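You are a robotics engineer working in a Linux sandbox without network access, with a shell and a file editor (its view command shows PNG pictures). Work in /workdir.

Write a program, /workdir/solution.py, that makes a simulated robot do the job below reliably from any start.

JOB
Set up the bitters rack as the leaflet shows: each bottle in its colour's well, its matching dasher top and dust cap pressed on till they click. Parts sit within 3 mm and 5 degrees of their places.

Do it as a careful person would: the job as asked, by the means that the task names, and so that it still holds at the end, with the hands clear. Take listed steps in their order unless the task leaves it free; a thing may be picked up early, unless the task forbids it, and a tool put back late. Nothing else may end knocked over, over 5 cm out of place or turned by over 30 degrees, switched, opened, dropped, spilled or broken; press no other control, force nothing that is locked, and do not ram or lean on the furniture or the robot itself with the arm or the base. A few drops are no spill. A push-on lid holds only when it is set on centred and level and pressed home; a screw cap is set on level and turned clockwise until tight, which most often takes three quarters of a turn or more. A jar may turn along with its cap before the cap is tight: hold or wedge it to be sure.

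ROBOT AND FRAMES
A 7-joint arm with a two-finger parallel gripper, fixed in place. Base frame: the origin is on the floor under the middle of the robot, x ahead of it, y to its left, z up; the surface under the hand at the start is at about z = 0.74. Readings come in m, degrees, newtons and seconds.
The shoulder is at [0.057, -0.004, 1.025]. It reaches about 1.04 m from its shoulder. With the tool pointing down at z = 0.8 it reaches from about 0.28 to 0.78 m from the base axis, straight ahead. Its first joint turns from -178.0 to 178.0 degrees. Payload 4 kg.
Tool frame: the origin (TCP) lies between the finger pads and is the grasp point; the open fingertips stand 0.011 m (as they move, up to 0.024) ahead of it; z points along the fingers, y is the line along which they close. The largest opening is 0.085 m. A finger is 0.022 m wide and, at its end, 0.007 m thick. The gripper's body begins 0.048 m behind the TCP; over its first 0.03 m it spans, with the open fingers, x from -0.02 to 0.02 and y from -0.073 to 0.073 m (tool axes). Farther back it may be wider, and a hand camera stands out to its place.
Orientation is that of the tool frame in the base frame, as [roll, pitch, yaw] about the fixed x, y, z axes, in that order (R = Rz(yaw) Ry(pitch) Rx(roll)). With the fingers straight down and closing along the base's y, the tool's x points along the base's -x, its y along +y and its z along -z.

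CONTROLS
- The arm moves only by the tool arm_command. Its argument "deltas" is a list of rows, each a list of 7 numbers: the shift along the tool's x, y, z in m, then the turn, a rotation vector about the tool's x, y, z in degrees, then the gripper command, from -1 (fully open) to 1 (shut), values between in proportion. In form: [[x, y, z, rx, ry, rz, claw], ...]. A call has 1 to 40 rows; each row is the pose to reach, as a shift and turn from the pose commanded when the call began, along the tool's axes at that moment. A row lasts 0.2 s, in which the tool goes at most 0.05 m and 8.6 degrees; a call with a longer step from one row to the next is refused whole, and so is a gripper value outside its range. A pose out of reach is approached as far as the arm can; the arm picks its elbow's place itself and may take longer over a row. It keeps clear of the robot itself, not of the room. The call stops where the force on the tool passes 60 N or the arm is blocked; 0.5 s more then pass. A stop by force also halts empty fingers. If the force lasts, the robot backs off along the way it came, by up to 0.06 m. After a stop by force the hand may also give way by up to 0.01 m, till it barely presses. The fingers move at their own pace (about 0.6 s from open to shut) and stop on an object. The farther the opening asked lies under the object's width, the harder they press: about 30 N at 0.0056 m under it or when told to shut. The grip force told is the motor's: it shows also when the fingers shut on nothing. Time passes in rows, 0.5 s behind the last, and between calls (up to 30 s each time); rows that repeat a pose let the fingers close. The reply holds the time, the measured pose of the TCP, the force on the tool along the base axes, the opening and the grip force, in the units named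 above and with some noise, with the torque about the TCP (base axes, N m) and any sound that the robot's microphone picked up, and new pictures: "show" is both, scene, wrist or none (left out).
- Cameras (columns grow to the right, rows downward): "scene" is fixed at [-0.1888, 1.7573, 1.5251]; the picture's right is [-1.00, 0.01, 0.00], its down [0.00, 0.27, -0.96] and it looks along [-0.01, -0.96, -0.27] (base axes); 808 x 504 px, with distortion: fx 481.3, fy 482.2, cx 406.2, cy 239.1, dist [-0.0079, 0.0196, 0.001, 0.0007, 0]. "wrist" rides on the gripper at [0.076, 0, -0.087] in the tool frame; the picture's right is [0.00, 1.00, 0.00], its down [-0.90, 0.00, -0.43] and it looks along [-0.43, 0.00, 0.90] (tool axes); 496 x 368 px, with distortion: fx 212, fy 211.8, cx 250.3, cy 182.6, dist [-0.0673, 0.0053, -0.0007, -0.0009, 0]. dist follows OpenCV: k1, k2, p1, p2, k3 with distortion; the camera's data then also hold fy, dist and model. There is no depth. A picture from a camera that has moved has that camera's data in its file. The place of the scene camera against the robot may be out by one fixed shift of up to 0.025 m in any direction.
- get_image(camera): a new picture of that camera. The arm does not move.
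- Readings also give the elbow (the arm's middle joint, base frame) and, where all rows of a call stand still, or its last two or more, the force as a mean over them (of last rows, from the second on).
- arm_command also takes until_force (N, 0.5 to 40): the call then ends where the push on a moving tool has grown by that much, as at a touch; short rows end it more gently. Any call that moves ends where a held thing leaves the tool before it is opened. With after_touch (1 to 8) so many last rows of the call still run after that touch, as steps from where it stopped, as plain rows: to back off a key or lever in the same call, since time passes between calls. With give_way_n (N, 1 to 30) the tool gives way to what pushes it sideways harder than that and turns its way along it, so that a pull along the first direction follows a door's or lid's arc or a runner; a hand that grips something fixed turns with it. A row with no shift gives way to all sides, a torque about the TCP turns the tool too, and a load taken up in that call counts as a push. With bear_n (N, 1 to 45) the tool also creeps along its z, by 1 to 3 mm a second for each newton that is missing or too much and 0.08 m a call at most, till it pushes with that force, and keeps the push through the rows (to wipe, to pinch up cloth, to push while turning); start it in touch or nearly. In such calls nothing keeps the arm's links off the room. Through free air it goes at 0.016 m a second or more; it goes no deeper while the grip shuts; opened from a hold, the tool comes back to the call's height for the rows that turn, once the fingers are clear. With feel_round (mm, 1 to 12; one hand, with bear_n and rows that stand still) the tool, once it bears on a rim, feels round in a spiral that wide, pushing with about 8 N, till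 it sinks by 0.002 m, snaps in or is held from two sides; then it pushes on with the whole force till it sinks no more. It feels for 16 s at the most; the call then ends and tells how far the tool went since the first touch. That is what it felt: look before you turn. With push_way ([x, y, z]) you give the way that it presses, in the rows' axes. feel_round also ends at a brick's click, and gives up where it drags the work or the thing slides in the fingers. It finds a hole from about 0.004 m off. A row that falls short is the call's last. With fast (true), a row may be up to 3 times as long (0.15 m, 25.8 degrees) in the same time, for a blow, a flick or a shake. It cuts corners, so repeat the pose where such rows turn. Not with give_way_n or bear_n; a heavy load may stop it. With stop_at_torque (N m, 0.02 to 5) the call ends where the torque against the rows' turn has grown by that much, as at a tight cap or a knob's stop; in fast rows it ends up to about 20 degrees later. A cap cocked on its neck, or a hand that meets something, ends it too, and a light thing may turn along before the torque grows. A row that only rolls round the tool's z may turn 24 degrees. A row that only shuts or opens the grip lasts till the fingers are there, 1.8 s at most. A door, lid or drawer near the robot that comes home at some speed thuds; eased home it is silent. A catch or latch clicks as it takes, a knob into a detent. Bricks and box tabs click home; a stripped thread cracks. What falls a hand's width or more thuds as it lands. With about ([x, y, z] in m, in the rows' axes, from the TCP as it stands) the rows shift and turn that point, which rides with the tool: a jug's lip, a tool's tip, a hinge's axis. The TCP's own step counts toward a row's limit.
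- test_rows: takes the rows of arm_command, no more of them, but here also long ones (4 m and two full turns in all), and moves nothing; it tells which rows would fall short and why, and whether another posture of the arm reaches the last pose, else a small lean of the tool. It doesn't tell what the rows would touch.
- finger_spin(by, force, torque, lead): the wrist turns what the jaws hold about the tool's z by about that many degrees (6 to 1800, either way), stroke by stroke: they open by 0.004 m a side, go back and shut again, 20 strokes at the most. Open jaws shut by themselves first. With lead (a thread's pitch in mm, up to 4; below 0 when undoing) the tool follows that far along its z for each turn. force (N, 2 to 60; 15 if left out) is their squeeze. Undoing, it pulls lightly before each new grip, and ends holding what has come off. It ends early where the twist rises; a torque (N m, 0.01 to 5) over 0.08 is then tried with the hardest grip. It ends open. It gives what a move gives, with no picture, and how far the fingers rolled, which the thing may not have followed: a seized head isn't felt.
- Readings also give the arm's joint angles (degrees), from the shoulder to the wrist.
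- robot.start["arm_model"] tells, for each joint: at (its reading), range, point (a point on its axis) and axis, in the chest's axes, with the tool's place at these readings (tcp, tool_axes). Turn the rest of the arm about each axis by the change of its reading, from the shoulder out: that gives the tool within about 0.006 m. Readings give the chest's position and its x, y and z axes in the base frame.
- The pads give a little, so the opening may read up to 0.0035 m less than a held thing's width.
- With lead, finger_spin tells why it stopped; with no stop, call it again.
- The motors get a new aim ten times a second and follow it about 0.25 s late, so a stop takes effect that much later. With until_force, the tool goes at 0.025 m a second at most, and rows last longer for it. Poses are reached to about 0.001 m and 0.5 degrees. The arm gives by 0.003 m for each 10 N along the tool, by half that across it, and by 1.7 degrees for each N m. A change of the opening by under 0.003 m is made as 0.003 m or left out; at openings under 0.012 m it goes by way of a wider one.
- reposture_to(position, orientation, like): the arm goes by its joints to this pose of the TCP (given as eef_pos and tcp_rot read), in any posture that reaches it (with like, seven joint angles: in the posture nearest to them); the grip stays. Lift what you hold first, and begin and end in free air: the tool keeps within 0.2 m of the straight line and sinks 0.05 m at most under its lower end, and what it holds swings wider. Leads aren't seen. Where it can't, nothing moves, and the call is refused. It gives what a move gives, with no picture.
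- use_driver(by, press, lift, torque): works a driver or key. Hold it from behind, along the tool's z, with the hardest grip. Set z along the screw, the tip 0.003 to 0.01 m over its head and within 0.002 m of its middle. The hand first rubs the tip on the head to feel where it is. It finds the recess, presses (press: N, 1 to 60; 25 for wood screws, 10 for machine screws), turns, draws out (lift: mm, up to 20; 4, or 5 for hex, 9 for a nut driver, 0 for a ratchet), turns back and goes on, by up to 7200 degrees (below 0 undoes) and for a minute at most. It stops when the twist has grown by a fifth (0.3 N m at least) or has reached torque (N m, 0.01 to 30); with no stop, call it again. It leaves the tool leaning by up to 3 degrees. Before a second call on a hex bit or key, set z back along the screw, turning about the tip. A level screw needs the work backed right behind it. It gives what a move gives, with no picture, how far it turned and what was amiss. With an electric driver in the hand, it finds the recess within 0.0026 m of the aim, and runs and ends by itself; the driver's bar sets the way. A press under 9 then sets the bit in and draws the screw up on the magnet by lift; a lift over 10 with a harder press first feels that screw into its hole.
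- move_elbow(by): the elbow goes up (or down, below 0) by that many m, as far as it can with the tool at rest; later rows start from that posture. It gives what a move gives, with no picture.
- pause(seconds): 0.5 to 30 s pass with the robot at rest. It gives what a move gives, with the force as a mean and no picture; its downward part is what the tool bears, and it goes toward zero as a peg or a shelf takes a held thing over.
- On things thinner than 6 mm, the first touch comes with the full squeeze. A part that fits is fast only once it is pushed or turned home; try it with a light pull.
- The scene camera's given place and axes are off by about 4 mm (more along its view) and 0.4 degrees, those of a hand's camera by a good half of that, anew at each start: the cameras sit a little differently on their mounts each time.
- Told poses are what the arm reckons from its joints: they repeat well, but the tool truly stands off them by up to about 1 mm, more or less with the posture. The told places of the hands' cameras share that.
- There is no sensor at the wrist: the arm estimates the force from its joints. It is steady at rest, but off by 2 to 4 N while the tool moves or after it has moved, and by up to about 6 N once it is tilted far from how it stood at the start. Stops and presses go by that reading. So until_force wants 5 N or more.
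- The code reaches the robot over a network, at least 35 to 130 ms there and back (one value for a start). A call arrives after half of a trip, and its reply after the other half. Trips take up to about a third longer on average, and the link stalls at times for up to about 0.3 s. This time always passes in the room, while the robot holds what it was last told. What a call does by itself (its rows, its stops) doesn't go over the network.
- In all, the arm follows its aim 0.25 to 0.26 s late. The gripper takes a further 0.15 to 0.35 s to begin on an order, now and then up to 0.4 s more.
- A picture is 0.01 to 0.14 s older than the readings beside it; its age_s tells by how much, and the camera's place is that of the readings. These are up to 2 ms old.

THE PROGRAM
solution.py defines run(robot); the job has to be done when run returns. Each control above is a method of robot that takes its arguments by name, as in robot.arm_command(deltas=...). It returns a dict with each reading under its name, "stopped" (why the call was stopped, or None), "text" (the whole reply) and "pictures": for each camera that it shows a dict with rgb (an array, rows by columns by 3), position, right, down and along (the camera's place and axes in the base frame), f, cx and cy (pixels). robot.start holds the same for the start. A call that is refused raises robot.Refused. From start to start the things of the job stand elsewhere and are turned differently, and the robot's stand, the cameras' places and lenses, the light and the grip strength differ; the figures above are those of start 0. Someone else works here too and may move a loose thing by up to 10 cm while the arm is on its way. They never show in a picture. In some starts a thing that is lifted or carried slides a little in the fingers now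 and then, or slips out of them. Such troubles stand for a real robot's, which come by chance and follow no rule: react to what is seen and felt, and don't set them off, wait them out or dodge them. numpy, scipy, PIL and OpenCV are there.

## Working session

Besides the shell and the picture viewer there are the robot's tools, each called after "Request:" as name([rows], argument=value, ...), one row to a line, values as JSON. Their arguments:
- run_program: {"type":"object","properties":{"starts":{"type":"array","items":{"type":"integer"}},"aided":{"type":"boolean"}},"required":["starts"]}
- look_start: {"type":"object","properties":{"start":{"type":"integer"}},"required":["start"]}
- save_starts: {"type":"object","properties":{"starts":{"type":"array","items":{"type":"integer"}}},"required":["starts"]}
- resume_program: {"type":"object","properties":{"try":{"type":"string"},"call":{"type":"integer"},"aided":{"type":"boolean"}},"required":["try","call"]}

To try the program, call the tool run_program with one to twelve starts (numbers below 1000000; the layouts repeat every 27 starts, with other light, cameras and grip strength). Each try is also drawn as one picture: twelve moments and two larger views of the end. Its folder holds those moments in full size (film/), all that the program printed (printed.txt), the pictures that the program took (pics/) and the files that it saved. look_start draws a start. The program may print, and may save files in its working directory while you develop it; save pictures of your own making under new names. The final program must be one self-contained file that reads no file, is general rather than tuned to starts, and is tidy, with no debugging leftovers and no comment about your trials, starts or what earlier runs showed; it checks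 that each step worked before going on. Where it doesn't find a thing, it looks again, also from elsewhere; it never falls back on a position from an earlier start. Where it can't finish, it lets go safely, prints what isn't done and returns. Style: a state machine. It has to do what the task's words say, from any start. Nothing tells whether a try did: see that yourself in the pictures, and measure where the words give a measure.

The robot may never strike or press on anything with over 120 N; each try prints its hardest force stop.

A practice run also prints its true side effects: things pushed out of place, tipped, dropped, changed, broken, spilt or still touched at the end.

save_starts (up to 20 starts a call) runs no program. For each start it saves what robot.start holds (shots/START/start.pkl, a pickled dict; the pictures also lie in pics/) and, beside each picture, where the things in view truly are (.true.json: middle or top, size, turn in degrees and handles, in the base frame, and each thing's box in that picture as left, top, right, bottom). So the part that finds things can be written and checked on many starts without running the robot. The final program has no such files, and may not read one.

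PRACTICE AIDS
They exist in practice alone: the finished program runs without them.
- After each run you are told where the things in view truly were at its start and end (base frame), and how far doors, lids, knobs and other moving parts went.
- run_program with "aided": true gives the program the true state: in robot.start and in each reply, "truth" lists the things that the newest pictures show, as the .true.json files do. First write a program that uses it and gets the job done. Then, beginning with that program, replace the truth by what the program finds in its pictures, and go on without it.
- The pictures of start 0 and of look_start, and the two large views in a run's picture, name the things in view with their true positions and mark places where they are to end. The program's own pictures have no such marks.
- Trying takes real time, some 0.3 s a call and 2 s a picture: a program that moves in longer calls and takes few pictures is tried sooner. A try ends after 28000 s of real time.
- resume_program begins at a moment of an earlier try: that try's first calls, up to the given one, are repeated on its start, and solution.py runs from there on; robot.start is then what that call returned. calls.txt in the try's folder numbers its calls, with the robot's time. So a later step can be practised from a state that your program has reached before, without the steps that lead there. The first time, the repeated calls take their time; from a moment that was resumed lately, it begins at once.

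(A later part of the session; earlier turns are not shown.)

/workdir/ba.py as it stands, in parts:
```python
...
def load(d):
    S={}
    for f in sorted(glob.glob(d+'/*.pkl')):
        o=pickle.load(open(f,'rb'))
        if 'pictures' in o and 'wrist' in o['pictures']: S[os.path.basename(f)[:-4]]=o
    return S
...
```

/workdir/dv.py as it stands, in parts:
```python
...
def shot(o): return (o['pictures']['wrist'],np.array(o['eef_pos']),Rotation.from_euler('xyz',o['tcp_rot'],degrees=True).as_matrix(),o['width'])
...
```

```bash
cd /workdir; cat src/b_hand.py src/c_view.py
```

```text
# ---------------------------------------------------------------------------- the hand's shape

CAMERA_AT = np.array([0.0758, 0.0, -0.0867])
CAMERA_AXES = np.array([[0, 1, 0], [-0.903, 0, -0.4297], [-0.4297, 0, 0.903]]).T


def fingertip_reach(opening):
    """How far the fingertips stand ahead of the TCP."""
    return np.sqrt(0.0575 ** 2 - (opening / 2 - 0.0057) ** 2) - 0.033


def slab(half_width, corners, spacing):
    """Points on a prism: a polygon in the tool's y and z, drawn out along x."""
    corners = np.array(corners, float)
    rim = np.vstack([np.linspace(a, b, int(np.linalg.norm(b - a) / spacing) + 1, endpoint=False)
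                     for a, b in zip(corners, np.roll(corners, -1, 0))])
    across = np.linspace(-half_width, half_width, int(2 * half_width / spacing) + 2)
    return np.array([[x, y, z] for x in across for y, z in rim])


def hand_solids(opening):
    """The links of both fingers and the palm, as clouds of points in the tool frame."""
    y, tip = opening / 2, fingertip_reach(opening)
    knuckle = np.array([y + 0.0075, tip - 0.0445])
    root = np.array([0.0132, -0.0775])
    side = unit((knuckle - root)[::-1] * [1, -1])
    finger = [
        slab(0.011, [(y, tip), (y + 0.007, tip), (y + 0.014, tip - 0.025), (y + 0.014, tip - 0.04),
                     (y, tip - 0.04)], 0.008),
        slab(0.0135, [(y + 0.014, tip - 0.038), (y + 0.03, tip - 0.047), (y + 0.031, tip - 0.055),
                      (0.069, -0.066 - 0.5 * y), (0.035, -0.09), knuckle], 0.014),
        slab(0.0195, [knuckle + [-0.004, 0.005], knuckle + 0.006 * side + [0, 0.004],
                      root + 0.006 * side, root - 0.006 * side], 0.02)]
    palm = slab(0.0375, [(-0.03, -0.064), (0.03, -0.064), (0.04, -0.09), (-0.04, -0.09)], 0.02)
    return finger + [cloud * [1, -1, 1] for cloud in finger] + [palm]

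# ---------------------------------------------------------------------------- pictures

COLOURS = ("purple", "yellow", "green", "orange")
WOOD_CHROMA = np.array([0.25, -0.39])  # the table's log(red / green) and log(blue / green)


def ramp(value, zero, one):
    return np.clip((value - zero) / (one - zero), 0, 1)


def chroma(rgb):
    """Log colour ratios and brightness of a picture."""
    soft = cv2.GaussianBlur(rgb.astype(np.float32), (0, 0), 0.7)
    log = np.log(soft + 4)
    return log[..., ::2] - log[..., 1:2], soft.max(-1)


def colour_cast(pictures):
    """The camera's tint, taken from the table, which fills most of the bright pixels."""
    ratios, bright = chroma(np.vstack([picture["rgb"] for picture in pictures]))
    wood = (bright > np.percentile(bright, 70)) & (ratios[..., 0] - ratios[..., 1] > 0.25)
    return (np.median(ratios[wood], 0) - WOOD_CHROMA).astype(np.float32)


def material_maps(rgb, cast):
    """For each material, how much each pixel looks like it (0 to 1)."""
    ratios, bright = chroma(rgb)
    u, v = np.moveaxis(ratios - cast, -1, 0)
    level = bright / np.percentile(bright, 85)
    dim, lit = ramp(level, 0.55, 0.2), ramp(bright, 8, 16)
    maps = {
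        "purple": ramp(v, -0.2, 0.1) * ramp(u, 0.17, 0.3) * lit,
        "yellow": ramp(v + 0.25 * dim, -0.6, -1.0) * ramp(u + 0.1 * v, 0.52, 0.4) * lit,
        "green": ramp(u, 0.08, -0.14) * ramp(v, -0.2, -0.35) * lit,
        "orange": ramp(v + 0.15 * dim, -0.5, -0.75) * ramp(u + 0.1 * v - 0.15 * dim, 0.38, 0.55) * lit,
        "white": ramp(u - v, 0.48, 0.36) * ramp(level, 0.3, 0.5),
        "brown": ramp(u + 0.6 * v, 0.06, 0.16) * ramp(level, 0.85, 0.7)}
    maps["wood"] = (ramp(np.abs(u + 0.6 * v), 0.14, 0.07) * ramp(np.abs(v + 0.48), 0.26, 0.18)
                    * ramp(level, 0.3, 0.5))
    return maps


def edge_map(rgb):
    """The colour gradient's tensor (xx, xy, yy), relative to the brightness nearby."""
    image = cv2.GaussianBlur(rgb.astype(np.float32), (0, 0), 0.6)
    scale = 8 * (cv2.GaussianBlur(image.mean(-1), (0, 0), 4) + 25)[..., None]
    gx, gy = (cv2.Sobel(image, -1, dx, 1 - dx) / scale for dx in (1, 0))
    return np.stack([(gx * gx).sum(-1), (gx * gy).sum(-1), (gy * gy).sum(-1)], -1)


def sample(image, pixels, method=cv2.INTER_LINEAR):
    if not pixels.size:
        return np.zeros(pixels.shape[:-1] + image.shape[2:])
    flat = pixels.reshape(-1, pixels.shape[-2], 2).astype(np.float32)
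    return cv2.remap(image, flat, None, method).reshape(pixels.shape[:-1] + image.shape[2:])


def mounted(correction):
    """The camera's place and axes in the tool frame, given a shift (m) and a turn (degrees)."""
    spin = Rotation.from_rotvec(correction[..., 3:], degrees=True).as_matrix()
    return CAMERA_AT + correction[..., :3], spin @ CAMERA_AXES


class View:
    """A picture of the wrist camera, prepared for fitting."""

    def __init__(self, shot, cast, correction):
        picture, self.tool_p, self.tool_R, self.opening = shot
        self.focal = np.array([picture["f"], picture.get("fy", picture["f"])], np.float32)
        self.centre = np.array([picture["cx"], picture["cy"]], np.float32)
        self.distortion = [float(k) for k in picture.get("dist", np.zeros(5))]
        self.maps = material_maps(picture["rgb"], cast)
        self.edges = edge_map(picture["rgb"])
        self.mount(correction)

    def mount(self, correction):
        at, axes = mounted(correction)
        self.eye, self.axes = self.tool_p + self.tool_R @ at, self.tool_R @ axes
        self.open = np.zeros(self.edges.shape[:2], np.float32)
        self.open[3:-3, 3:-3] = 1
        for cloud in hand_solids(self.opening):
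            self.cover(cloud @ self.tool_R.T + self.tool_p)

    def cover(self, points):
        """Marks what a convex solid hides."""
        local = (points - self.eye) @ self.axes
        local = local[np.hypot(local[:, 0], local[:, 1]) < 2.0 * local[:, 2]]
        if len(local):
            cv2.fillConvexPoly(self.open, cv2.convexHull(np.int32(self.pixels(local).round())), 0)

    def pixels(self, local):
        """Projects points given in the camera's frame."""
        depth = np.maximum(local[..., 2], 0.48 * np.hypot(local[..., 0], local[..., 1]) + 1e-6)
        x, y = local[..., 0] / depth, local[..., 1] / depth
        k1, k2, p1, p2, k3 = self.distortion
        r2 = x * x + y * y
        grow = 1 + r2 * (k1 + r2 * (k2 + r2 * k3)) + 2 * (p1 * y + p2 * x)
        return np.stack([x * grow + p2 * r2, y * grow + p1 * r2], -1) * self.focal + self.centre

    def project(self, points):
        return self.pixels((points - self.eye) @ self.axes)

    def sees(self, points):
        return sample(self.open, self.project(points)) > 0.99

    def ray(self, pixel):
        flat = (pixel - self.centre) / self.focal
        for _ in range(12):
            flat = flat + (pixel - self.pixels(np.r_[flat, 1])) / self.focal
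        return self.axes @ np.r_[flat, 1]

    def spots(self, colour):
        """The ray to each patch of a colour, with the patch's area at unit distance."""
        patch = (self.maps[colour] * self.open > 0.5).astype(np.uint8)
        _, _, stats, middles = cv2.connectedComponentsWithStats(patch)
        return [(self.ray(middle), area / self.focal.prod())
                for middle, area in zip(middles[1:], stats[1:, cv2.CC_STAT_AREA]) if area >= 10]


# ---------------------------------------------------------------------------- fitting

@dataclass
class Sketch:
    """What a thing should look like in one view, as points in the thing's own frame."""
    view: View
    edges: np.ndarray
    tangents: np.ndarray
    edge_weights: np.ndarray
    material: str
    probes: np.ndarray
    probe_weights: np.ndarray  # above 0 where the material should show, below 0 where not
    seen: float  # the share of the sketch that nothing hides

    def terms(self, p, R, camera=None):
        """How well the edges and the material agree with the picture, for many poses."""
        eye, axes = camera or (self.view.eye, self.view.axes)
        origin = rotated(transposed(axes), p - eye)[:, None].astype(np.float32)
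        spin = (transposed(R) @ axes).astype(np.float32)
        local = self.edges @ spin + origin
        pixels = self.view.pixels(local)
        step = self.view.pixels(local + 1e-3 * self.tangents @ spin) - pixels
        tx, ty = step[..., 0], step[..., 1]
        xx, xy, yy = np.moveaxis(sample(self.view.edges, pixels, cv2.INTER_CUBIC), -1, 0)
        across = ((xx - yy) * (ty * ty - tx * tx) - 4 * xy * tx * ty) / (tx * tx + ty * ty + 1e-9)
        sharp = np.sqrt(np.maximum(across, 0))
        shown = sample(self.view.maps[self.material], self.view.pixels(self.probes @ spin + origin))
        return (sharp / (sharp + 0.15)) @ self.edge_weights, shown @ self.probe_weights

    def score(self, p, R, camera=None):
        edges, material = self.terms(p, R, camera)
        return edges + 0.3 * material


def sketch(view, p, R, edges, tangents, material, probes, inside, hidden=None):
    """Makes a sketch from those points that the view shows; None if they are too few."""
    def visible(points):
        world = points @ R.T + p
        return view.sees(world) & (True if hidden is None else ~hidden(world, view.eye))

    length = np.linalg.norm(np.cross(tangents @ R.T, unit(edges @ R.T + p - view.eye)), axis=1)
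    on, probed = visible(edges), visible(probes)
    seen = min(length[on].sum() / length.sum(), probed[inside].mean() if inside.any() else 1)
    if seen < 0.15:
        return None
    inside = inside[probed]
    weights = np.where(inside, 1 / max(inside.sum(), 1), -1 / max((~inside).sum(), 1))
    return Sketch(view, np.float32(edges[on]), np.float32(tangents[on]), length[on] / length[on].sum(),
                  material, np.float32(probes[probed]), weights, seen)


def climb(score, start, spread, rounds=10, count=80):
    """Maximises a function of many rows at once, by the cross-entropy method."""
    random = np.random.default_rng(0)
    mean, root = np.array(start, float), np.diag(np.array(spread, float))
    for _ in range(rounds):
        half = random.standard_normal((count // 2, len(mean))) @ root.T
        trials = mean + np.vstack([half, -half])
        best = trials[np.argsort(-score(trials))[:count // 6]]
        scatter = (best - mean).T @ (best - mean) / len(best)
        root = np.linalg.cholesky(0.3 * root @ root.T + 0.7 * scatter + 1e-16 * np.eye(len(mean)))
        mean = best.mean(0)
    return mean


def freedoms(shifts=(), turns=()):
    """Rows of shift (m) and turn (degrees): the ways in which a pose is in doubt, and how much."""
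    return np.array([np.r_[v, 0, 0, 0] for v in shifts] + [np.r_[0, 0, 0, v] for v in turns], float)


def level_freedoms(shift, yaw=None):
    return freedoms(shift * np.eye(3)[:2], [] if yaw is None else [yaw * UP])


def displaced(p, R, moves, pivot=None):
    spin = Rotation.from_rotvec(moves[..., 3:], degrees=True).as_matrix()
    pivot = p if pivot is None else pivot
    return pivot + spin @ (p - pivot) + moves[..., :3], spin @ R


@dataclass
class Fit:
    p: np.ndarray
    R: np.ndarray
    edges: float = 0.0
    material: float = 0.0
    seen: float = 0.0

    @property
    def score(self):
        return self.edges + 0.3 * self.material

    @property
    def good(self):
        return self.edges > 0.25 and self.material > 0.4


def refine(model, views, p, R, moves, material, hidden=None, pivot=None, pull=0.0, passes=(1.0, 0.3), rounds=8):
    """Fits a model's pose to the views; `pull` draws it toward the pose given."""
    def pose(x):
        return displaced(p, R, x @ moves, pivot)

    offset = np.zeros(len(moves))
    for spread in passes:
        sketches = [s for s in (model.sketch(view, *pose(offset), material, hidden) for view in views) if s]
        if not sketches:
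            return Fit(p, R)
        seen = np.array([s.seen for s in sketches])

        def score(x):
            poses = pose(x)
            return seen @ [s.score(*poses) for s in sketches] / seen.sum() - pull * np.log1p(x * x).sum(1)

        offset = climb(score, offset, [spread] * len(moves), rounds, 30 * len(moves))
    edges, shown = seen @ [np.ravel(s.terms(*pose(offset[None]))) for s in sketches] / seen.sum()
    return Fit(*pose(offset), edges, shown, seen.sum())


def circle(centre, radius, count):
    """Points and tangents of a level circle."""
    angles = np.arange(count) * 360 / count
    return np.asarray(centre) + radius * heading(angles), heading(angles + 90)


def segment(a, b, count):
    a, b = np.array(a, float), np.array(b, float)
    return a + np.linspace(0.04, 0.96, count)[:, None] * (b - a), np.tile(unit(b - a), (count, 1))


def joined(curves):
    return tuple(np.vstack(column) for column in zip(*curves))


class Shape:
    """A part that is round about its z, which points up once the part is in its place."""

    def __init__(self, name, profile, rings, coloured, spacing, rests):
        self.name, self.coloured, self.spacing = name, np.array(coloured) / 1e3, spacing / 1e3
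        self.rests = [(rise, height / 1e3) for rise, height in rests]
        self.heights, self.radii = np.array(profile, float).T / 1e3
        self.low, self.high, self.girth = self.heights[0], self.heights[-1], self.radii.max()
        self.extent = np.hypot(self.heights, self.radii).max()
        self.rings = joined([circle([0, 0, h / 1e3], r / 1e3, int(6.3 * r / spacing) + 6) for h, r in rings])

    def radius(self, h):
        return np.interp(h, self.heights, self.radii, left=0, right=0)

    def distance(self, local):
        """From points to the part, taken as a stack of cylinders."""
        r, h = np.hypot(local[..., :1], local[..., 1:2]), local[..., 2:]
        tall = np.diff(self.heights) > 1e-4
        low, high = self.heights[:-1][tall], self.heights[1:][tall]
        out, past = r - np.maximum(self.radii[:-1], self.radii[1:])[tall], np.maximum(low - h, h - high)
        return (np.hypot(np.maximum(out, 0), np.maximum(past, 0)) + np.minimum(np.maximum(out, past), 0)).min(-1)

    def first_hit(self, points, eye):
        """Where the sight lines through points enter the part: how far past the point, and how high."""
        ahead = np.linspace(-1, 0.6, 100) ** 3 * 0.6 * (self.high - self.low) + np.linspace(-1, 0.6, 100) * 0.4 * (self.high - self.low)
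        walk = points[:, None] + ahead[:, None] * unit(points - eye)[:, None]
        within = np.hypot(walk[..., 0], walk[..., 1]) < self.radius(walk[..., 2]) - 2e-4
        first, hit = within.argmax(1), within.any(1)
        return np.where(hit, ahead[first], np.inf), np.where(hit, walk[np.arange(len(points)), first, 2], np.inf)

    def outline(self, eye):
        """The silhouette and the rings that are visible from a point."""
        h = np.arange(self.low + self.spacing / 2, self.high, self.spacing)
        r, slope = self.radius(h), (self.radius(h + 1e-4) - self.radius(h - 1e-4)) / 2e-4
        cosine = (r + slope * (eye[2] - h)) / (np.hypot(eye[0], eye[1]) + 1e-9)
        h, r, slope, cosine = (a[np.abs(cosine) < 1] for a in (h, r, slope, cosine))
        curves = [self.rings]
        for side in (-1, 1):
            out = heading(bearing(eye) + side * np.degrees(np.arccos(cosine)))
            curves.append((r[:, None] * out + h[:, None] * UP, unit(slope[:, None] * out + UP)))
        points, tangents = joined(curves)
        visible = self.first_hit(points, eye)[0] > -1e-3
        return points[visible], tangents[visible]

    def sketch(self, view, p, R, colour, hidden=None):
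        eye = (view.eye - p) @ R
        edges, tangents = self.outline(eye)
        rim = np.abs(edges[:, 2] - self.coloured.mean()) < np.ptp(self.coloured) / 2 + 1e-4
        across = unit(np.cross(tangents[rim], edges[rim] - eye)) * np.linalg.norm(eye) / view.focal[0]
        probes = np.vstack([edges[rim][i::2] + side * gap * across[i::2]
                            for i, gap in enumerate((1.5, 3.5)) for side in (-1, 1)])
        height = self.first_hit(probes, eye)[1]
        inside = (height >= self.coloured[0]) & (height <= self.coloured[1])
        return sketch(view, p, R, edges, tangents, colour, probes, inside, hidden)


# Profiles and rings are (height, radius) in mm. Rests are the ways in which a part stays on a level
# surface: the rise of its axis in degrees, and the height of its colour's middle in mm.
BOTTLE = Shape("bottle", [(0, 22), (2, 23.4), (80, 23.4), (86, 21.6), (94, 16.2), (103, 11.8), (128, 11.8)],
               rings=[(9, 23.4), (80, 23.4), (127.7, 11.9), (127.7, 7.8)], coloured=(9, 80), spacing=3.5,
               rests=[(90, 44.5), (0, 23.4)])
TOP = Shape("dasher top", [(-22, 6), (-18, 7.5), (-6.01, 7.5), (-6, 13), (6, 13), (6.01, 4), (20, 4), (30, 2.5)],
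            rings=[(-22, 6), (-6, 7.5), (-6, 13), (6, 13), (6, 4), (30, 2.5)], coloured=(-6, 6), spacing=1.8,
            rests=[(0, 13), (24, 14.3), (-23, 14.3)])
CAP = Shape("dust cap", [(0, 8), (26, 8), (28.5, 6.5), (30, 3)],
            rings=[(0, 8), (0, 5), (27, 7.5)], coloured=(0, 30), spacing=1.8, rests=[(90, 15), (0, 8)])
```

```bash
cd /workdir; cat src/d_world.py; cat dv.py e8.py t11.py
```

```text
# ---------------------------------------------------------------------------- the table's things

TABLE_Z = 0.74
WELL_FLOOR_Z = 0.75


def box_distance(local, half):
    over = np.abs(local) - half
    return np.linalg.norm(np.maximum(over, 0), axis=-1) + np.minimum(over.max(-1), 0)


class Tray:
    """A box with a row of four round holes. Its frame lies on its top, with x toward its back."""

    def __init__(self, depth, length, height, material, pitch, hole_radius, hole_x):
        self.half = np.array([depth, length, height]) / 2
        self.height, self.material, self.extent = height, material, np.linalg.norm(self.half * [1, 1, 2])
        self.holes = np.array([[hole_x, k * pitch, 0] for k in (-1.5, -0.5, 0.5, 1.5)])
        corners = self.half * [[-1, -1, 0], [-1, 1, 0], [1, 1, 0], [1, -1, 0]]
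        sides = [segment(a, b, int(np.linalg.norm(b - a) / 0.008))
                 for a, b in zip(corners, np.roll(corners, -1, 0))]
        self.border, along = joined(sides)
        self.outward = np.cross(UP, along)
        rings = [circle(hole, hole_radius, int(900 * hole_radius) + 6) for hole in self.holes]
        self.curves = joined(sides + rings)

    def sketch(self, view, p, R, material, hidden=None):
        facing = np.sum(self.outward * ((view.eye - p) @ R - self.border), axis=1) > 0
        beside = self.border + 0.005 * self.outward - np.outer(facing, self.height * UP)
        probes = np.vstack([self.border - 0.005 * self.outward, beside])
        inside = np.arange(len(probes)) < len(beside)
        return sketch(view, p, R, *self.curves, material, probes, inside, hidden)

    def pattern(self, x, y):
        """Where its material and where the table show from above."""
        outside = np.maximum(np.abs(x) - self.half[0], np.abs(y) - self.half[1])
        return outside < 0, (outside > 0) & (outside < 0.025)

    def distance(self, local):
        return box_distance(local + self.half[2] * UP, self.half)


class Leaflet:
    """A board that leans back. Its frame lies in the middle of its lower edge."""
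    height, material, extent = 0.0, "white", 0.4
    half = np.array([0.0965, 0.21, 0.1325])
    rise = np.array([0.186, 0, 0.265])

    def __init__(self):
        ends = self.half * [[0, -1, 0], [0, 1, 0]]
        self.curves = joined([segment(*ends, 40)] + [segment(end, end + self.rise, 15) for end in ends])
        self.probes = np.vstack([segment(*ends, 40)[0] + shift for shift in (0.025 * self.rise, [-0.012, 0, 0])])

    def sketch(self, view, p, R, material, hidden=None):
        return sketch(view, p, R, *self.curves, material, self.probes, np.arange(80) < 40, hidden)

    def pattern(self, x, y):
        along, end = np.abs(y) < self.half[1], np.abs(np.abs(y) - self.half[1] - 0.03) < 0.03
        return along & (x > 0) & (x < 0.04), (along & (x < 0) & (x > -0.03)) | (end & (np.abs(x) < 0.03))

    def distance(self, local):
        face = local @ unit(self.rise[::-1] * [-1, 0, 1]) - 0.004
        return np.maximum(box_distance(local - self.half * [1, 0, 1], self.half), face)


RACK = Tray(0.080, 0.305, 0.040, "brown", pitch=0.074, hole_radius=0.0247, hole_x=0.0)
BLOCK = Tray(0.110, 0.200, 0.022, "white", pitch=0.048, hole_radius=0.0084, hole_x=0.025)
LEAFLET = Leaflet()


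class Mosaic:
    """The views laid together on a level plane."""
    cell = 0.005

    def __init__(self, views, z):
        x, y = np.meshgrid(np.arange(-0.4, 1.2, self.cell), np.arange(-1.1, 1.1, self.cell), indexing="ij")
        self.points = np.stack([x, y, np.full_like(x, z)], -1)
        self.views = [(view, view.project(self.points)) for view in views]
        self.count = sum(sample(view.open, pixels) for view, pixels in self.views) + 1e-3

    def layer(self, material):
        total = sum(sample(view.maps[material] * view.open, pixels) for view, pixels in self.views)
        return np.float32(total / self.count)

    def match(self, model):
        """The pose at which a model's pattern fits best, with its back away from the robot."""
        own, wood = self.layer(model.material), self.layer("wood")
        span = np.arange(-56, 57) * self.cell
        offsets = np.stack(np.meshgrid(span, span, [0], indexing="ij"), -1)[:, :, 0]
        found = []
        for yaw in range(-180, 180, 5):
            local = offsets @ turn(2, yaw)
            inside, around = (np.float32(m / m.sum()) for m in model.pattern(local[..., 0], local[..., 1]))
            score = cv2.filter2D(own - wood, -1, inside) + cv2.filter2D(wood - own, -1, around)
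            score[self.points @ heading(yaw) <= 0] = 0
            best = np.unravel_index(score.argmax(), score.shape)
            found.append((score[best], yaw, self.points[best]))
        score, yaw, p = max(found, key=lambda match: match[0])
        return score, p, turn(2, yaw)


def find_fixture(model, views):
    score, p, R = Mosaic(views, TABLE_Z + model.height).match(model)
    if score < 0.9:
        return None
    return refine(model, views, p, R, level_freedoms(0.008, 2.0), model.material, passes=(1, 0.5, 0.2))


def pad_sketch(views):
    """The edges of the open finger pads, which stand still in all views."""
    blend = copy.copy(views[0])
    blend.edges = np.mean([view.edges for view in views], axis=0)
    x, tip, rear = 0.00975, 0.0088, -0.0262
    curves = []
    for side in (-1, 1):
        face, seam, back = side * (blend.opening / 2 + np.array([-0.0001, 0.0027, 0.0077]))
        curves += [segment([x, face, tip], [x, back, tip], 10), segment([x, face, tip], [-x, face, tip], 12),
                   segment([-x, face, tip], [-x, face, rear], 16), segment([x, seam, tip], [x, seam, rear], 14),
                   segment([x, back, tip], [x, back, rear], 14), segment([x, seam, rear], [x, back, rear], 8)]
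    edges, tangents = np.float32(joined(curves))
    return Sketch(blend, edges, tangents, np.full(len(edges), 1 / len(edges)), "wood", edges[:1], np.zeros(1), 1)


def calibrate(views, trays):
    """The shift and turn of the camera on its mount at which the pads and the trays fit all views."""
    scale = np.repeat([0.002, 0.25], 3)
    moves = level_freedoms(0.002, 0.3)
    pads = pad_sketch(views)
    sketches = [[s for s in (model.sketch(view, fit.p, fit.R, model.material) for view in views) if s]
                for model, fit in trays]

    def pad_score(x):
        return pads.terms(np.zeros(3), np.eye(3), mounted(x * scale))[0]

    def score(x):
        at, axes = mounted(x[:, :6] * scale)
        total = 4 * pad_score(x[:, :6]) - 0.004 * np.sum(x[:, :6] ** 2, axis=1)
        for i, (_, fit) in enumerate(trays):
            pose = displaced(fit.p, fit.R, x[:, 6 + 3 * i:9 + 3 * i] @ moves)
            for s in sketches[i]:
                camera = s.view.tool_p + at @ s.view.tool_R.T, s.view.tool_R @ axes
                total += s.seen * s.terms(*pose, camera)[0]
        return total

    shift = climb(lambda x: pad_score(np.c_[x, 0 * x]), np.zeros(3), np.full(3, 1.5), count=3000)
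    start = np.r_[shift, np.zeros(3 + 3 * len(trays))]
    spread = np.r_[0.25, 0.25, 0.25, np.ones(len(start) - 3)]
    return climb(score, start, spread, rounds=20, count=240)[:6] * scale


@dataclass(eq=False)
class Part:
    shape: Shape
    colour: str
    p: np.ndarray = None  # None while nobody knows where it is
    R: np.ndarray = None
    seated: bool = False
    fast: bool = False
    tries: int = 0

    def __str__(self):
        return f"{self.colour} {self.shape.name}"

    @property
    def axis(self):
        return self.R[:, 2]

    @property
    def middle(self):
        return self.p + self.shape.coloured.mean() * self.axis


class World:
    """What is known to stand on the table."""

    def __init__(self):
        self.fixtures = {}
        self.wells = {}
        self.parts = {(shape, colour): Part(shape, colour) for shape in (BOTTLE, TOP, CAP) for colour in COLOURS}

    def solids(self, without=()):
        fixtures = [(model, fit.p, fit.R) for model, fit in self.fixtures.items() if model not in without]
        return fixtures + [(part.shape, part.p, part.R) for part in self.parts.values()
                           if part.p is not None and part not in without]

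    def distance(self, points, without=(), within=0.06):
        """From each point to the nearest thing; the table itself does not count."""
        flat = points.reshape(-1, 3)
        nearest = np.full(len(flat), within)
        for model, p, R in self.solids(without):
            offset = flat - p
            near = np.einsum("ij,ij->i", offset, offset) < (model.extent + within) ** 2
            nearest[near] = np.minimum(nearest[near], model.distance(offset[near] @ R))
        return nearest.reshape(points.shape[:-1])

    def shade(self, *without):
        """A test of which points other things hide from an eye."""
        def hidden(points, eye):
            steps = np.r_[0.004:0.05:0.006, 0.05:0.2:0.012]
            walk = points[:, None] + steps[:, None] * unit(eye - points)[:, None]
            return (self.distance(walk, without, within=0.005) < 0).any(1)
        return hidden

    def read_labels(self, views):
        """Gives each colour the well that has a label of that colour in front of it."""
        rack = self.fixtures[RACK]
        patch = np.array([[0, y, z] for y in np.linspace(-0.025, 0.025, 9) for z in (-0.012, -0.02, -0.028)])
        votes = np.zeros((4, 4))
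        for side in (-1, 1):
            for i, hole in enumerate(RACK.holes):
                points = (patch + hole + [side * RACK.half[0], 0, 0]) @ rack.R.T + rack.p
                for view in views:
                    facing = max(0, side * unit(view.eye - points[0]) @ rack.R[:, 0])
                    votes[:, i] += [facing * sample(view.maps[colour] * view.open, view.project(points)).mean()
                                    for colour in COLOURS]
        rows, wells = linear_sum_assignment(votes, maximize=True)
        if np.sort(votes[rows, wells])[1] > 0.15:
            self.wells = dict(zip(COLOURS, RACK.holes[wells] @ rack.R.T + rack.p))

    def floor(self, p):
        """The height of the level surface under a point."""
        for tray in (RACK, BLOCK):
            if tray in self.fixtures:
                fit = self.fixtures[tray]
                local = (p - fit.p) @ fit.R
                if tray is RACK and np.hypot(*(local - tray.holes)[:, :2].T).min() < 0.015:
                    return WELL_FLOOR_Z
                if np.all(np.abs(local[:2]) < tray.half[:2]):
                    return TABLE_Z + tray.height
        return TABLE_Z

    def explains(self, part, eye, ray):
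        """Tells whether a patch of the part's colour belongs to some other known thing."""
        walk = eye + np.linspace(0, 1, 150)[:, None] * ray * (TABLE_Z - eye[2]) / ray[2]
        for other in self.parts.values():
            if other is not part and other.colour == part.colour and other.p is not None:
                if other.shape.distance((walk - other.p) @ other.R).min() < 0.002:
                    return True
        leaflet = self.fixtures.get(LEAFLET)
        return leaflet is not None and LEAFLET.distance((walk - leaflet.p) @ leaflet.R).min() < 0

    def places(self, part, views):
        """Points at which the views agree on the part's colour, the likeliest first."""
        shape, found = part.shape, []
        full = 2 * shape.girth * max(np.ptp(shape.coloured), 1.6 * shape.girth)
        levels = (TABLE_Z, WELL_FLOOR_Z, TABLE_Z + BLOCK.height, TABLE_Z + RACK.height)
        for view in views:
            for ray, area in view.spots(part.colour):
                if ray[2] > -0.2 or self.explains(part, view.eye, ray):
                    continue
                for level, (_, height) in itertools.product(levels, shape.rests[:2]):
                    depth = (level + height - view.eye[2]) / ray[2]
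                    point = view.eye + depth * ray
                    if 0.1 < area * depth ** 2 / np.linalg.norm(ray) / full < 1.8 and self.floor(point) == level:
                        found.append(point)
        if not found:
            return []
        points, hidden = np.array(found), self.shade(part, RACK)
        points = points[self.distance(points, [part]) > 0.003] if part.shape is not BOTTLE else points
        seen = np.array([view.sees(points) & ~hidden(points, view.eye) for view in views])
        shown = np.array([sample(view.maps[part.colour], view.project(points)) for view in views])
        agreement = (shown * seen).sum(0) / (seen.sum(0) + 0.5)
        chosen = []
        for i in np.argsort(-agreement):
            if agreement[i] > 0.2 and all(np.linalg.norm(points[i] - p) > 1.5 * shape.girth for p in chosen):
                chosen.append(points[i])
        return chosen[:4]

    def fit_at(self, part, point, views):
        """The resting pose near a point that fits the views best."""
        shape, hidden, floor = part.shape, self.shade(part), self.floor(point)

        def quality(view):
            shown = sample(view.maps[part.colour] * view.open, view.project(point[None]))[0]
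            return (0.1 + shown) / np.linalg.norm(view.eye - point)

        views = sorted(views, key=quality, reverse=True)[:3]
        fits = []
        for rise, height in shape.rests:
            middle = np.r_[point[:2], floor + height]
            for yaw in [0] if rise == 90 else range(0, 360, 20):
                R = turn(2, yaw) @ turn(1, 90 - rise)
                fits.append(refine(shape, views[:2], middle - shape.coloured.mean() * R[:, 2], R,
                                   level_freedoms(0.3 * shape.girth, None if rise == 90 else 7), part.colour,
                                   pivot=middle, passes=(1.0,), rounds=6 if rise == 90 else 3))
            if rise == 90 and fits[0].score > 0.68:
                break
        fits = [refine(shape, views, fit.p, fit.R, level_freedoms(0.002, None if fit.R[2, 2] > 0.99 else 3),
                       part.colour, hidden) for fit in sorted(fits, key=lambda fit: -fit.score)[:3]]
        return max(fits, key=lambda fit: fit.score)

    def find(self, part, views):
        """Looks for a loose part all over the views."""
        part.p = None
        best = None
        for point in self.places(part, views):
            fit = self.fit_at(part, point, views)
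            if fit.good and (best is None or fit.score > best.score):
                best = fit
            if best and best.score > 0.6:
                break
        if best:
            part.p, part.R = best.p, best.R
        return best
import glob,pickle,os,time,sys
exec(''.join(open(f).read() for f in sorted(glob.glob('/workdir/src/*.py'))))
np.set_printoptions(precision=4,suppress=True,linewidth=200)
def shot(o): return (o['pictures']['wrist'],np.array(o['eef_pos']),Rotation.from_euler('xyz',o['tcp_rot'],degrees=True).as_matrix(),o['width'])
def ld(f): o=pickle.load(open(f,'rb')); return o.get('o',o)
def mkview(o,cast,cor):
    v=View(shot(o),cast,cor); v.rgb=o['pictures']['wrist']['rgb']; v.truth=o.get('truth'); return v
_x=np.load('/workdir/runs/005_start7/cal.npy'); COR7=np.r_[CAMERA_AXES@_x[:3],CAMERA_AXES@np.degrees(_x[3:])]; CAST7=np.float32([-0.02,0.04])
def zoom(v,P,half=0.04,n=300,sk=None,gamma=0.65,txt=''):
    c=v.project(np.array(P)[None])[0]; hp=max(half*v.focal[0]/max(((P-v.eye)@v.axes)[2],0.03),8); s=n/(2*hp)
    M=np.array([[s,0,n/2-s*c[0]],[0,s,n/2-s*c[1]]]); im=cv2.warpAffine(np.ascontiguousarray(v.rgb[...,::-1]),M,(n,n),flags=cv2.INTER_CUBIC); im=((im/255)**gamma*255).astype(np.uint8)
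    for k,p,R in sk or []:
        if k is None: continue
        for u in v.project(k.edges@R.T+p): cv2.circle(im,tuple(np.int32((M@[*u,1])*16)),14,(255,255,0),-1,cv2.LINE_AA,4)
    cv2.putText(im,txt,(3,12),0,.42,(255,255,255)); return im
def montage(ims,cols,f='/workdir/tmp/a.png'):
    ims=list(ims)
    while len(ims)%cols: ims.append(ims[0]*0)
    cv2.imwrite(f,np.vstack([np.hstack(ims[i:i+cols]) for i in range(0,len(ims),cols)]))
import pickle
def run(robot):
    a=Arm(robot); S=[]
    def pose(az,r,z,lean): return a.kin.shoulder*[1,1,0]+r*heading(az)+z*UP, tool_frame(az,lean)
    az=[-85,-53,-21,11,43]
    if bearing(a.p)>-20: az=az[::-1]
    p,R=pose(az[0],0.44,1.02,27); q,s=a.kin.inverse(p,R); print(a.swing(p,R,q),np.round(q),np.round(a.q))
    for z in az:
        a.line(*pose(z,0.36,1.02,27),rest=2,show='wrist'); S.append(a.reply)
    P=np.array([t['centre'] for o in S for t in o['truth'] if t['name']!='dust cap']); b=bearing(P-a.kin.shoulder); c=(b.min()+b.max())/2
    az2=c+np.array([-44,-22,0,22,44])
    if az[-1]>0: az2=az2[::-1]
    for z in az2:
        a.line(*pose(z,0.56,1.04,30),rest=2,show='wrist'); S.append(a.reply)
    print(np.round(a.q))
    pickle.dump(({k:v for k,v in robot.start.items() if k!='pictures'},S),open('S.pkl','wb'))
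from dv import *
CAL=pickle.load(open('tmp/cal.pkl','rb')); NM={BOTTLE:('bitters bottle',0.064),TOP:('dasher top',0.004),CAP:('dust cap',0.015)}
for s in map(int,sys.argv[1:]):
    S=[ld(f) for f in sorted(glob.glob(f'runs/009_start{s}/s*.pkl'))]; V=[mkview(o,*CAL[s]) for o in S]
    W=World(); W.fixtures={m:f for m in (RACK,BLOCK,LEAFLET) if (f:=find_fixture(m,V))}; W.read_labels(V); T=[t for o in S for t in o['truth']]; out=[]; t0=time.time()
    for sh in (BOTTLE,CAP,TOP):
        for c in COLOURS:
            pt=W.parts[sh,c]; f=W.find(pt,V)
            if not f: out.append(f'{sh.name[-3:]}{c[0]} NONE'); continue
            cen=f.p+NM[sh][1]*f.R[:,2]; t=min([t for t in T if t['name']==NM[sh][0]],key=lambda t:np.linalg.norm(cen-t['centre']))
            out.append(f"{sh.name[-3:]}{c[0]} {np.linalg.norm(cen-t['centre'])*1e3:.1f}"+(f"/{wrap(bearing(f.R[:,2])-t['yaw']-180):.0f}/{angle_between(f.R[:,2],UP)-t['tilt']:.0f}" if sh is TOP else '')+f" ({f.edges:.2f},{f.material:.2f})")
    print(s,round(time.time()-t0),' '.join(out))
    pickle.dump(({k:(f.p,f.R) for k,f in zip([(RACK,BLOCK,LEAFLET).index(m) for m in W.fixtures],W.fixtures.values())},W.wells,[(p.p,p.R) for p in W.parts.values()]),open(f'tmp/world{s}.pkl','wb'))
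```

View /workdir/start0/pics/000_scene.png

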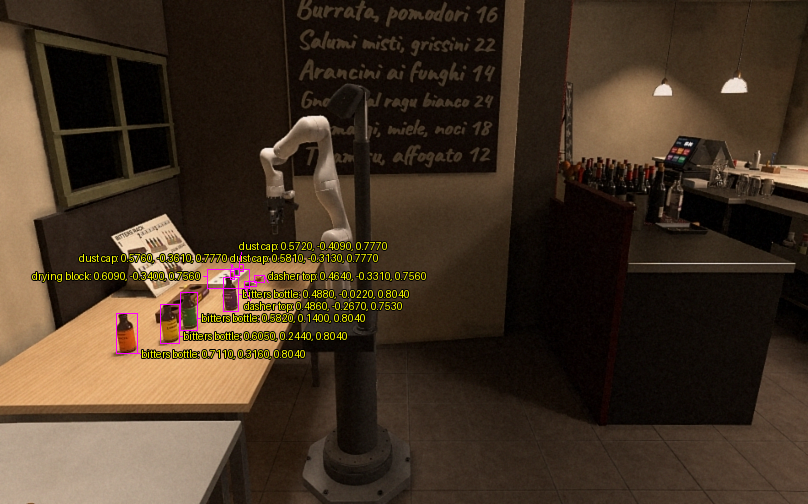

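```bash
cd /workdir; ls runs; ls runs/009_start2 runs/006_start7 | head -60; cat lay2.py | head -40; cat e6.py | head -80
```

```text
002_start1
004_start4
005_start7
006_start7
007_start7
008_start7
009_start0
009_start1
009_start10
009_start15
009_start2
009_start3
009_start4
009_start5
009_start6
009_start7
009_start8
009_start9
010_start0
010_start1
010_start15
010_start6
runs/006_start7:
b0.pkl
b1.pkl
b2.pkl
b3.pkl
b4.pkl
b5.pkl
calls.txt
film
film.png
pics
printed.txt
solution.py
t0.pkl
t1.pkl
t2.pkl
t3.pkl
t4.pkl

runs/009_start2:
calls.txt
film
film.png
pics
printed.txt
s0.pkl
s1.pkl
s2.pkl
s3.pkl
s4.pkl
s5.pkl
s6.pkl
s7.pkl
s8.pkl
s9.pkl
solution.py
import json,numpy as np,pickle
def things(s):
    th={}
    for k in (s,s+27):
        if k>=40: continue
        for c in('scene','wrist'):
            for t in json.load(open(f'shots/{k}/pics/000_{c}.true.json'))['things']: th[(t['name'],tuple(np.round(t['centre'],2)))]=t
    return list(th.values())
if __name__=='__main__':
  for s in range(27):
    T=things(s); P=np.array([t['centre'] for t in T if t['name'] in('bitters bottle','dasher top','dust cap')]); az=np.degrees(np.arctan2(P[:,1],P[:,0]-.06)); r=np.hypot(P[:,1],P[:,0]-.06)
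    d=pickle.load(open(f'shots/{s}/start.pkl','rb'))
    print(s,len(P),'az %.0f %.0f r %.2f %.2f'%(az.min(),az.max(),r.min(),r.max()),[(t['name'][:4],t['centre'][:2],t['yaw']) for t in T if t['name'] in('drying block','leaflet')],np.round(d['pictures']['scene']['position'],2))
def run(robot):
    a=Arm(robot)
    views=[(az,0.38,1.02,25) for az in(50,20,-10,-40,-70)]+[(az,0.60,1.03,20) for az in(-60,-35,-10,15,40)]
    if robot.start['eef_pos'][1]<-0.1: views=views[4::-1]+views[:4:-1]
    for i,(az,r,z,lean) in enumerate(views):
        p=np.array([0.06+(r-0.06)*np.cos(np.radians(az)),(r-0.06)*np.sin(np.radians(az)),z]); R=FWD(az,lean)
        if i==0: a.jump(p,R); o=a.snap('s0')
        else:
            o=a.go(p,R,hold=3,show='wrist'); pickle.dump(o,open(f's{i}.pkl','wb'))
```

```bash
cd /workdir; df -h . | tail -1; ls runs/008_start7 runs/008_start7/pics; cat runs/008_start7/calls.txt | tail -22 | cut -c1-220; cat runs/008_start7/printed.txt | cut -c1-260 | tail -25
cat > tmp/q.py <<'E'
from dv import *
A=[]
for s in range(40):
    d=pickle.load(open(f'shots/{s}/start.pkl','rb')); pic,p,R,w=shot(d)
    A.append(np.r_[R.T@(np.array(pic['position'])-p),R.T@np.array(pic['along']),p,pic['f']])
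A=np.array(A); print(A.min(0),A.max(0)); print([k for k in d]); print(d['arm_model']['range'])
E
PYTHONPATH=. python3 tmp/q.py
```

```text
/dev/vda        252G  1.7G   80G   3% /
runs/008_start7:
calls.txt
film
film.png
k0.pkl
k1.pkl
k2.pkl
k3.pkl
k4.pkl
p0.pkl
p1.pkl
pics
printed.txt
solution.py

runs/008_start7/pics:
070_wrist.json
070_wrist.png
076_wrist.json
076_wrist.png
078_wrist.json
078_wrist.png
092_wrist.json
092_wrist.png
098_wrist.json
098_wrist.png
103_wrist.json
103_wrist.png
105_wrist.json
105_wrist.png
111_wrist.json
111_wrist.png
130_wrist.json
130_wrist.png
84 144.5 s arm_command
85 145.7 s arm_command
86 146.6 s arm_command
87 147.6 s arm_command
88 148.8 s arm_command
89 150.0 s arm_command
90 151.2 s arm_command
91 152.3 s arm_command
92 153.5 s arm_command
93 154.7 s arm_command
94 156.0 s arm_command
95 157.2 s arm_command
96 158.4 s arm_command
97 159.6 s arm_command
98 160.7 s arm_command
99 161.9 s arm_command
100 163.1 s arm_command
101 164.1 s arm_command
102 166.3 s arm_command
103 167.6 s arm_command
104 168.6 s arm_command
105 169.6 s arm_command
go [0.567, -0.51, 0.798] [0.5675, -0.5103, 0.7983] [179.9, -0.2, -9.9] F [0.7, 0.0, 2.2] T [0.1, 0.06, -0.01] w 0.0405 0.1 None [-43, 74, 14, 21, -13, 85, 38] t 131.5 {'mean force': [0.14, 0.64, 1.46]}
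[0.5675, -0.5102, 0.7986] [179.9, -0.2, -9.9] None 0.0405 None {} [([0.631, -0.103, 0.888], 0), ([0.857, -0.5, 0.873], 0)]
grip 0 [0.567, -0.5102, 0.7977] [179.9, -0.2, -9.9] F [0.4, -0.4, 1.7] T [0.06, 0.06, -0.27] w 0.016 19.4 None [-43, 74, 14, 22, -13, 84, 38] t 134.7 {'mean force': [0.36, -0.39, 1.86]}
go [0.567, -0.51, 0.85] [0.5666, -0.5091, 0.8503] [179.9, -0.2, -9.9] F [-1.0, -1.3, 1.8] T [0.24, -0.18, -0.38] w 0.016 19.8 None [-44, 73, 14, 14, -13, 93, 37] t 137.8 {'mean force': [-1.1, -1.08, 1.89]}
go [0.567, -0.51, 0.99] [0.566, -0.509, 0.8867] [179.6, -0.4, -9.9] F [1.3, -0.4, 2.0] T [0.13, 0.21, -0.24] w 0.016 19.6 None [-45, 75, 16, 2, -16, 102, 36] t 140.9 {'out of reach, approached as far as the arm can': 'row 2 (row 2: joint 4 at its end (1 is at 
go [0.6305, -0.1035, 0.99] [0.632, -0.1036, 0.9896] [-179.9, 0.3, -0.3] F [0.1, 0.7, 3.7] T [-0.04, -0.09, -0.12] w 0.016 19.8 None [-4, 40, 14, 59, -9, 82, 16] t 144.5 {'mean force': [0.23, 0.87, 3.49]}
go [0.6305, -0.1035, 0.955] [0.6298, -0.1038, 0.9551] [-179.9, 0.1, -0.2] F [1.5, -0.3, 4.5] T [0.08, 0.08, 0.0] w 0.016 19.3 None [-3, 41, 15, 64, -10, 76, 17] t 145.7 {'mean force': [1.44, -0.79, 3.84]}
[0.6313, -0.1026, 0.9553] [-179.9, 0.1, -0.2] None 0.016 None {} [([0.631, -0.103, 0.888], 0), ([0.631, -0.103, 0.934], 0)]
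[0.6311, -0.1029, 0.949] [-179.9, 0.1, -0.2] [1.27, -0.01, 2.86] 0.016 None {} [([0.631, -0.103, 0.888], 0), ([0.631, -0.103, 0.928], 0)]
[0.6313, -0.103, 0.9432] [-179.9, 0.1, -0.2] [1.8, -0.72, 2.61] 0.016 None {} [([0.631, -0.103, 0.888], 0), ([0.631, -0.103, 0.922], 0)]
[0.6306, -0.1028, 0.937] [-180.0, 0.1, -0.2] [1.35, -0.6, 1.87] 0.016 None {} [([0.631, -0.103, 0.888], 0), ([0.63, -0.103, 0.916], 0)]
[0.6307, -0.1031, 0.9308] [-180.0, 0.1, -0.2] [0.61, -1.09, 0.96] 0.016 None {} [([0.631, -0.103, 0.888], 0), ([0.631, -0.103, 0.91], 0)]
[0.6309, -0.1031, 0.9287] [-180.0, 0.1, -0.2] [0.97, -1.55, 1.02] 0.016 None {} [([0.631, -0.103, 0.888], 0), ([0.631, -0.103, 0.908], 0)]
[0.6309, -0.103, 0.9271] [-180.0, 0.1, -0.2] [1.17, -1.73, 2.35] 0.016 None {} [([0.631, -0.103, 0.888], 0), ([0.631, -0.103, 0.906], 0)]
[0.631, -0.103, 0.927] [-180.0, 0.0, -0.2] [0.73, -1.66, 4.8] 0.016 None {} [([0.631, -0.103, 0.888], 0), ([0.631, -0.103, 0.906], 0)]
[0.6313, -0.1031, 0.927] [-180.0, 0.0, -0.2] [0.18, -1.41, 7.73] 0.016 None {} [([0.631, -0.103, 0.888], 0), ([0.631, -0.103, 0.906], 0)]
[0.6311, -0.1031, 0.9269] [180.0, -0.2, -0.2] [0.27, -1.24, 10.27] 0.016 None {} [([0.631, -0.103, 0.888], 0), ([0.631, -0.103, 0.906], 0)]
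[0.6314, -0.1033, 0.9269] [180.0, -0.3, -0.2] [-1.15, -0.75, 13.18] 0.016 None {} [([0.631, -0.103, 0.888], 0), ([0.632, -0.103, 0.906], 0)]
[0.6315, -0.1034, 0.9269] [180.0, -0.3, -0.2] [-1.23, -0.61, 15.81] 0.016 None {} [([0.631, -0.103, 0.888], 0), ([0.632, -0.103, 0.906], 0)]
[0.6315, -0.1034, 0.9252] [-180.0, -0.4, -0.2] [-1.15, -0.78, 16.77] 0.016 None {'heard': 'snap'} [([0.631, -0.103, 0.888], 0), ([0.631, -0.103, 0.905], 1)]
[0.6317, -0.1037, 0.9248] [-180.0, -0.5, -0.2] [-1.34, -0.59, 17.58] 0.016 None {} [([0.631, -0.103, 0.888], 0), ([0.631, -0.103, 0.905], 1)]
[0.6317, -0.1036, 0.9248] [-180.0, -0.4, -0.2] None 0.016 None {} [([0.631, -0.103, 0.888], 0), ([0.631, -0.103, 0.905], 1)]
grip 0.04 [0.6323, -0.1035, 0.9248] [-180.0, -0.4, -0.2] F [1.2, -1.2, 1.3] T [0.16, 0.16, 0.1] w 0.0399 0.2 None [-3, 42, 14, 67, -10, 71, 17] t 166.3 {'mean force': [1.12, -1.13, 1.25]}
go [0.6305, -0.1035, 0.97] [0.6297, -0.103, 0.9624] [-179.9, 0.0, -0.2] F [0.6, -0.8, 2.0] T [0.1, 0.1, -0.15] w 0.0399 0.1 None [-3, 41, 15, 63, -10, 77, 16] t 167.6 {'mean force': [0.42, -0.97, 2.49]}
[0.6296, -0.1029, 0.9623] [-179.9, 0.0, -0.2] [0.61, -0.98, 1.86] 0.0399 None {} [([0.631, -0.103, 0.888], 0), ([0.631, -0.103, 0.905], 0)]Traceback (most recent call last):
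  File "/workdir/tmp/q.py", line 1, in <module>
    from dv import *
  File "/workdir/dv.py", line 2, in <module>
    exec(''.join(open(f).read() for f in sorted(glob.glob('/workdir/src/*.py'))))
    ~~~~^^^^^^^^^^^^^^^^^^^^^^^^^^^^^^^^^^^^^^^^^^^^^^^^^^^^^^^^^^^^^^^^^^^^^^^^^
  File "<string>", line 10, in <module>
ModuleNotFoundError: No module named 'cv2'
```

```bash
cd /workdir; echo "PP=$PYTHONPATH"; which python3 python; cp tmp/q.py q.py; python3 q.py; grep -n "until\|touch" runs/006_start7/printed.txt | head -5 | cut -c1-300; python3 - <<'E'
import pickle
o=pickle.load(open('/workdir/runs/008_start7/k1.pkl','rb')); o=o.get('o',o); print({k:(v if k not in('pictures','truth','text') else '..') for k,v in o.items()}); print(o['text'][:700]); print(o['truth'][:2])
E
```

```text
/bin/python3
/bin/python
[  0.0749  -0.0007  -0.0869  -0.4318  -0.0021   0.9019   0.169   -0.4434   0.9906 212.    ] [  0.0764   0.0007  -0.0863  -0.4288   0.0023   0.9033   0.543    0.3306   1.1002 212.    ]
['stopped', 'text', 'time_s', 'eef_pos', 'tcp_rot', 'wrist_force', 'wrist_torque', 'width', 'finger_force', 'joint angles', 'elbow', 'chest position', 'chest axes', 'pictures', 'arm_model']
[[-175.0, 175.0], [-126.0, 126.0], [-175.0, 175.0], [2.0, 145.0], [-175.0, 175.0], [-117.0, 117.0], [-175.0, 175.0]]
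{'stopped': None, 'text': '..', 'time_s': 135.7, 'eef_pos': [0.567, -0.5102, 0.7977], 'tcp_rot': [179.9, -0.2, -9.9], 'wrist_force': [0.3, -0.3, 1.9], 'mean force': [0.36, -0.42, 1.78], 'wrist_torque': [0.04, 0.05, -0.25], 'width': 0.016, 'finger_force': 20.0, 'joint angles': [-43.0, 74.2, 13.8, 21.8, -13.4, 84.4, 38.3], 'elbow': [0.3521, -0.2809, 1.1382], "joints allow a turn about the tool's z of": [220.0, -140.0], 'chest position': [0.0001, -0.0, 1.0248], 'chest axes': [[1.0, 0.0, 0.0], [0.0, 1.0, 0.0], [0.0, 0.0, 1.0]], 'truth': '..', 'pictures': '..'}
time_s: 135.7
eef_pos: [0.567, -0.5102, 0.7977]
tcp_rot: [179.9, -0.2, -9.9]
wrist_force: [0.3, -0.3, 1.9]
mean force: [0.36, -0.42, 1.78]
wrist_torque: [0.04, 0.05, -0.25]
width: 0.016
finger_force: 20.0
joint angles: [-43.0, 74.2, 13.8, 21.8, -13.4, 84.4, 38.3]
elbow: [0.3521, -0.2809, 1.1382]
joints allow a turn about the tool's z of: [220.0, -140.0]
chest position: [0.0001, -0.0, 1.0248]
chest axes: [[1.0, 0.0, 0.0], [0.0, 1.0, 0.0], [0.0, 0.0, 1.0]]
[{'name': 'bitters bottle', 'centre': [0.581, 0.084, 0.804], 'size': [0.047, 0.047, 0.128], 'yaw': -101.0, 'tilt': 0, 'foot_top_z': [0.74, 0.868]}, {'name': 'bitters bottle', 'centre': [0.631, -0.103, 0.814], 'size': [0.047, 0.047, 0.128], 'yaw': -167.0, 'tilt': 0, 'foot_top_z': [0.75, 0.878]}]
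```

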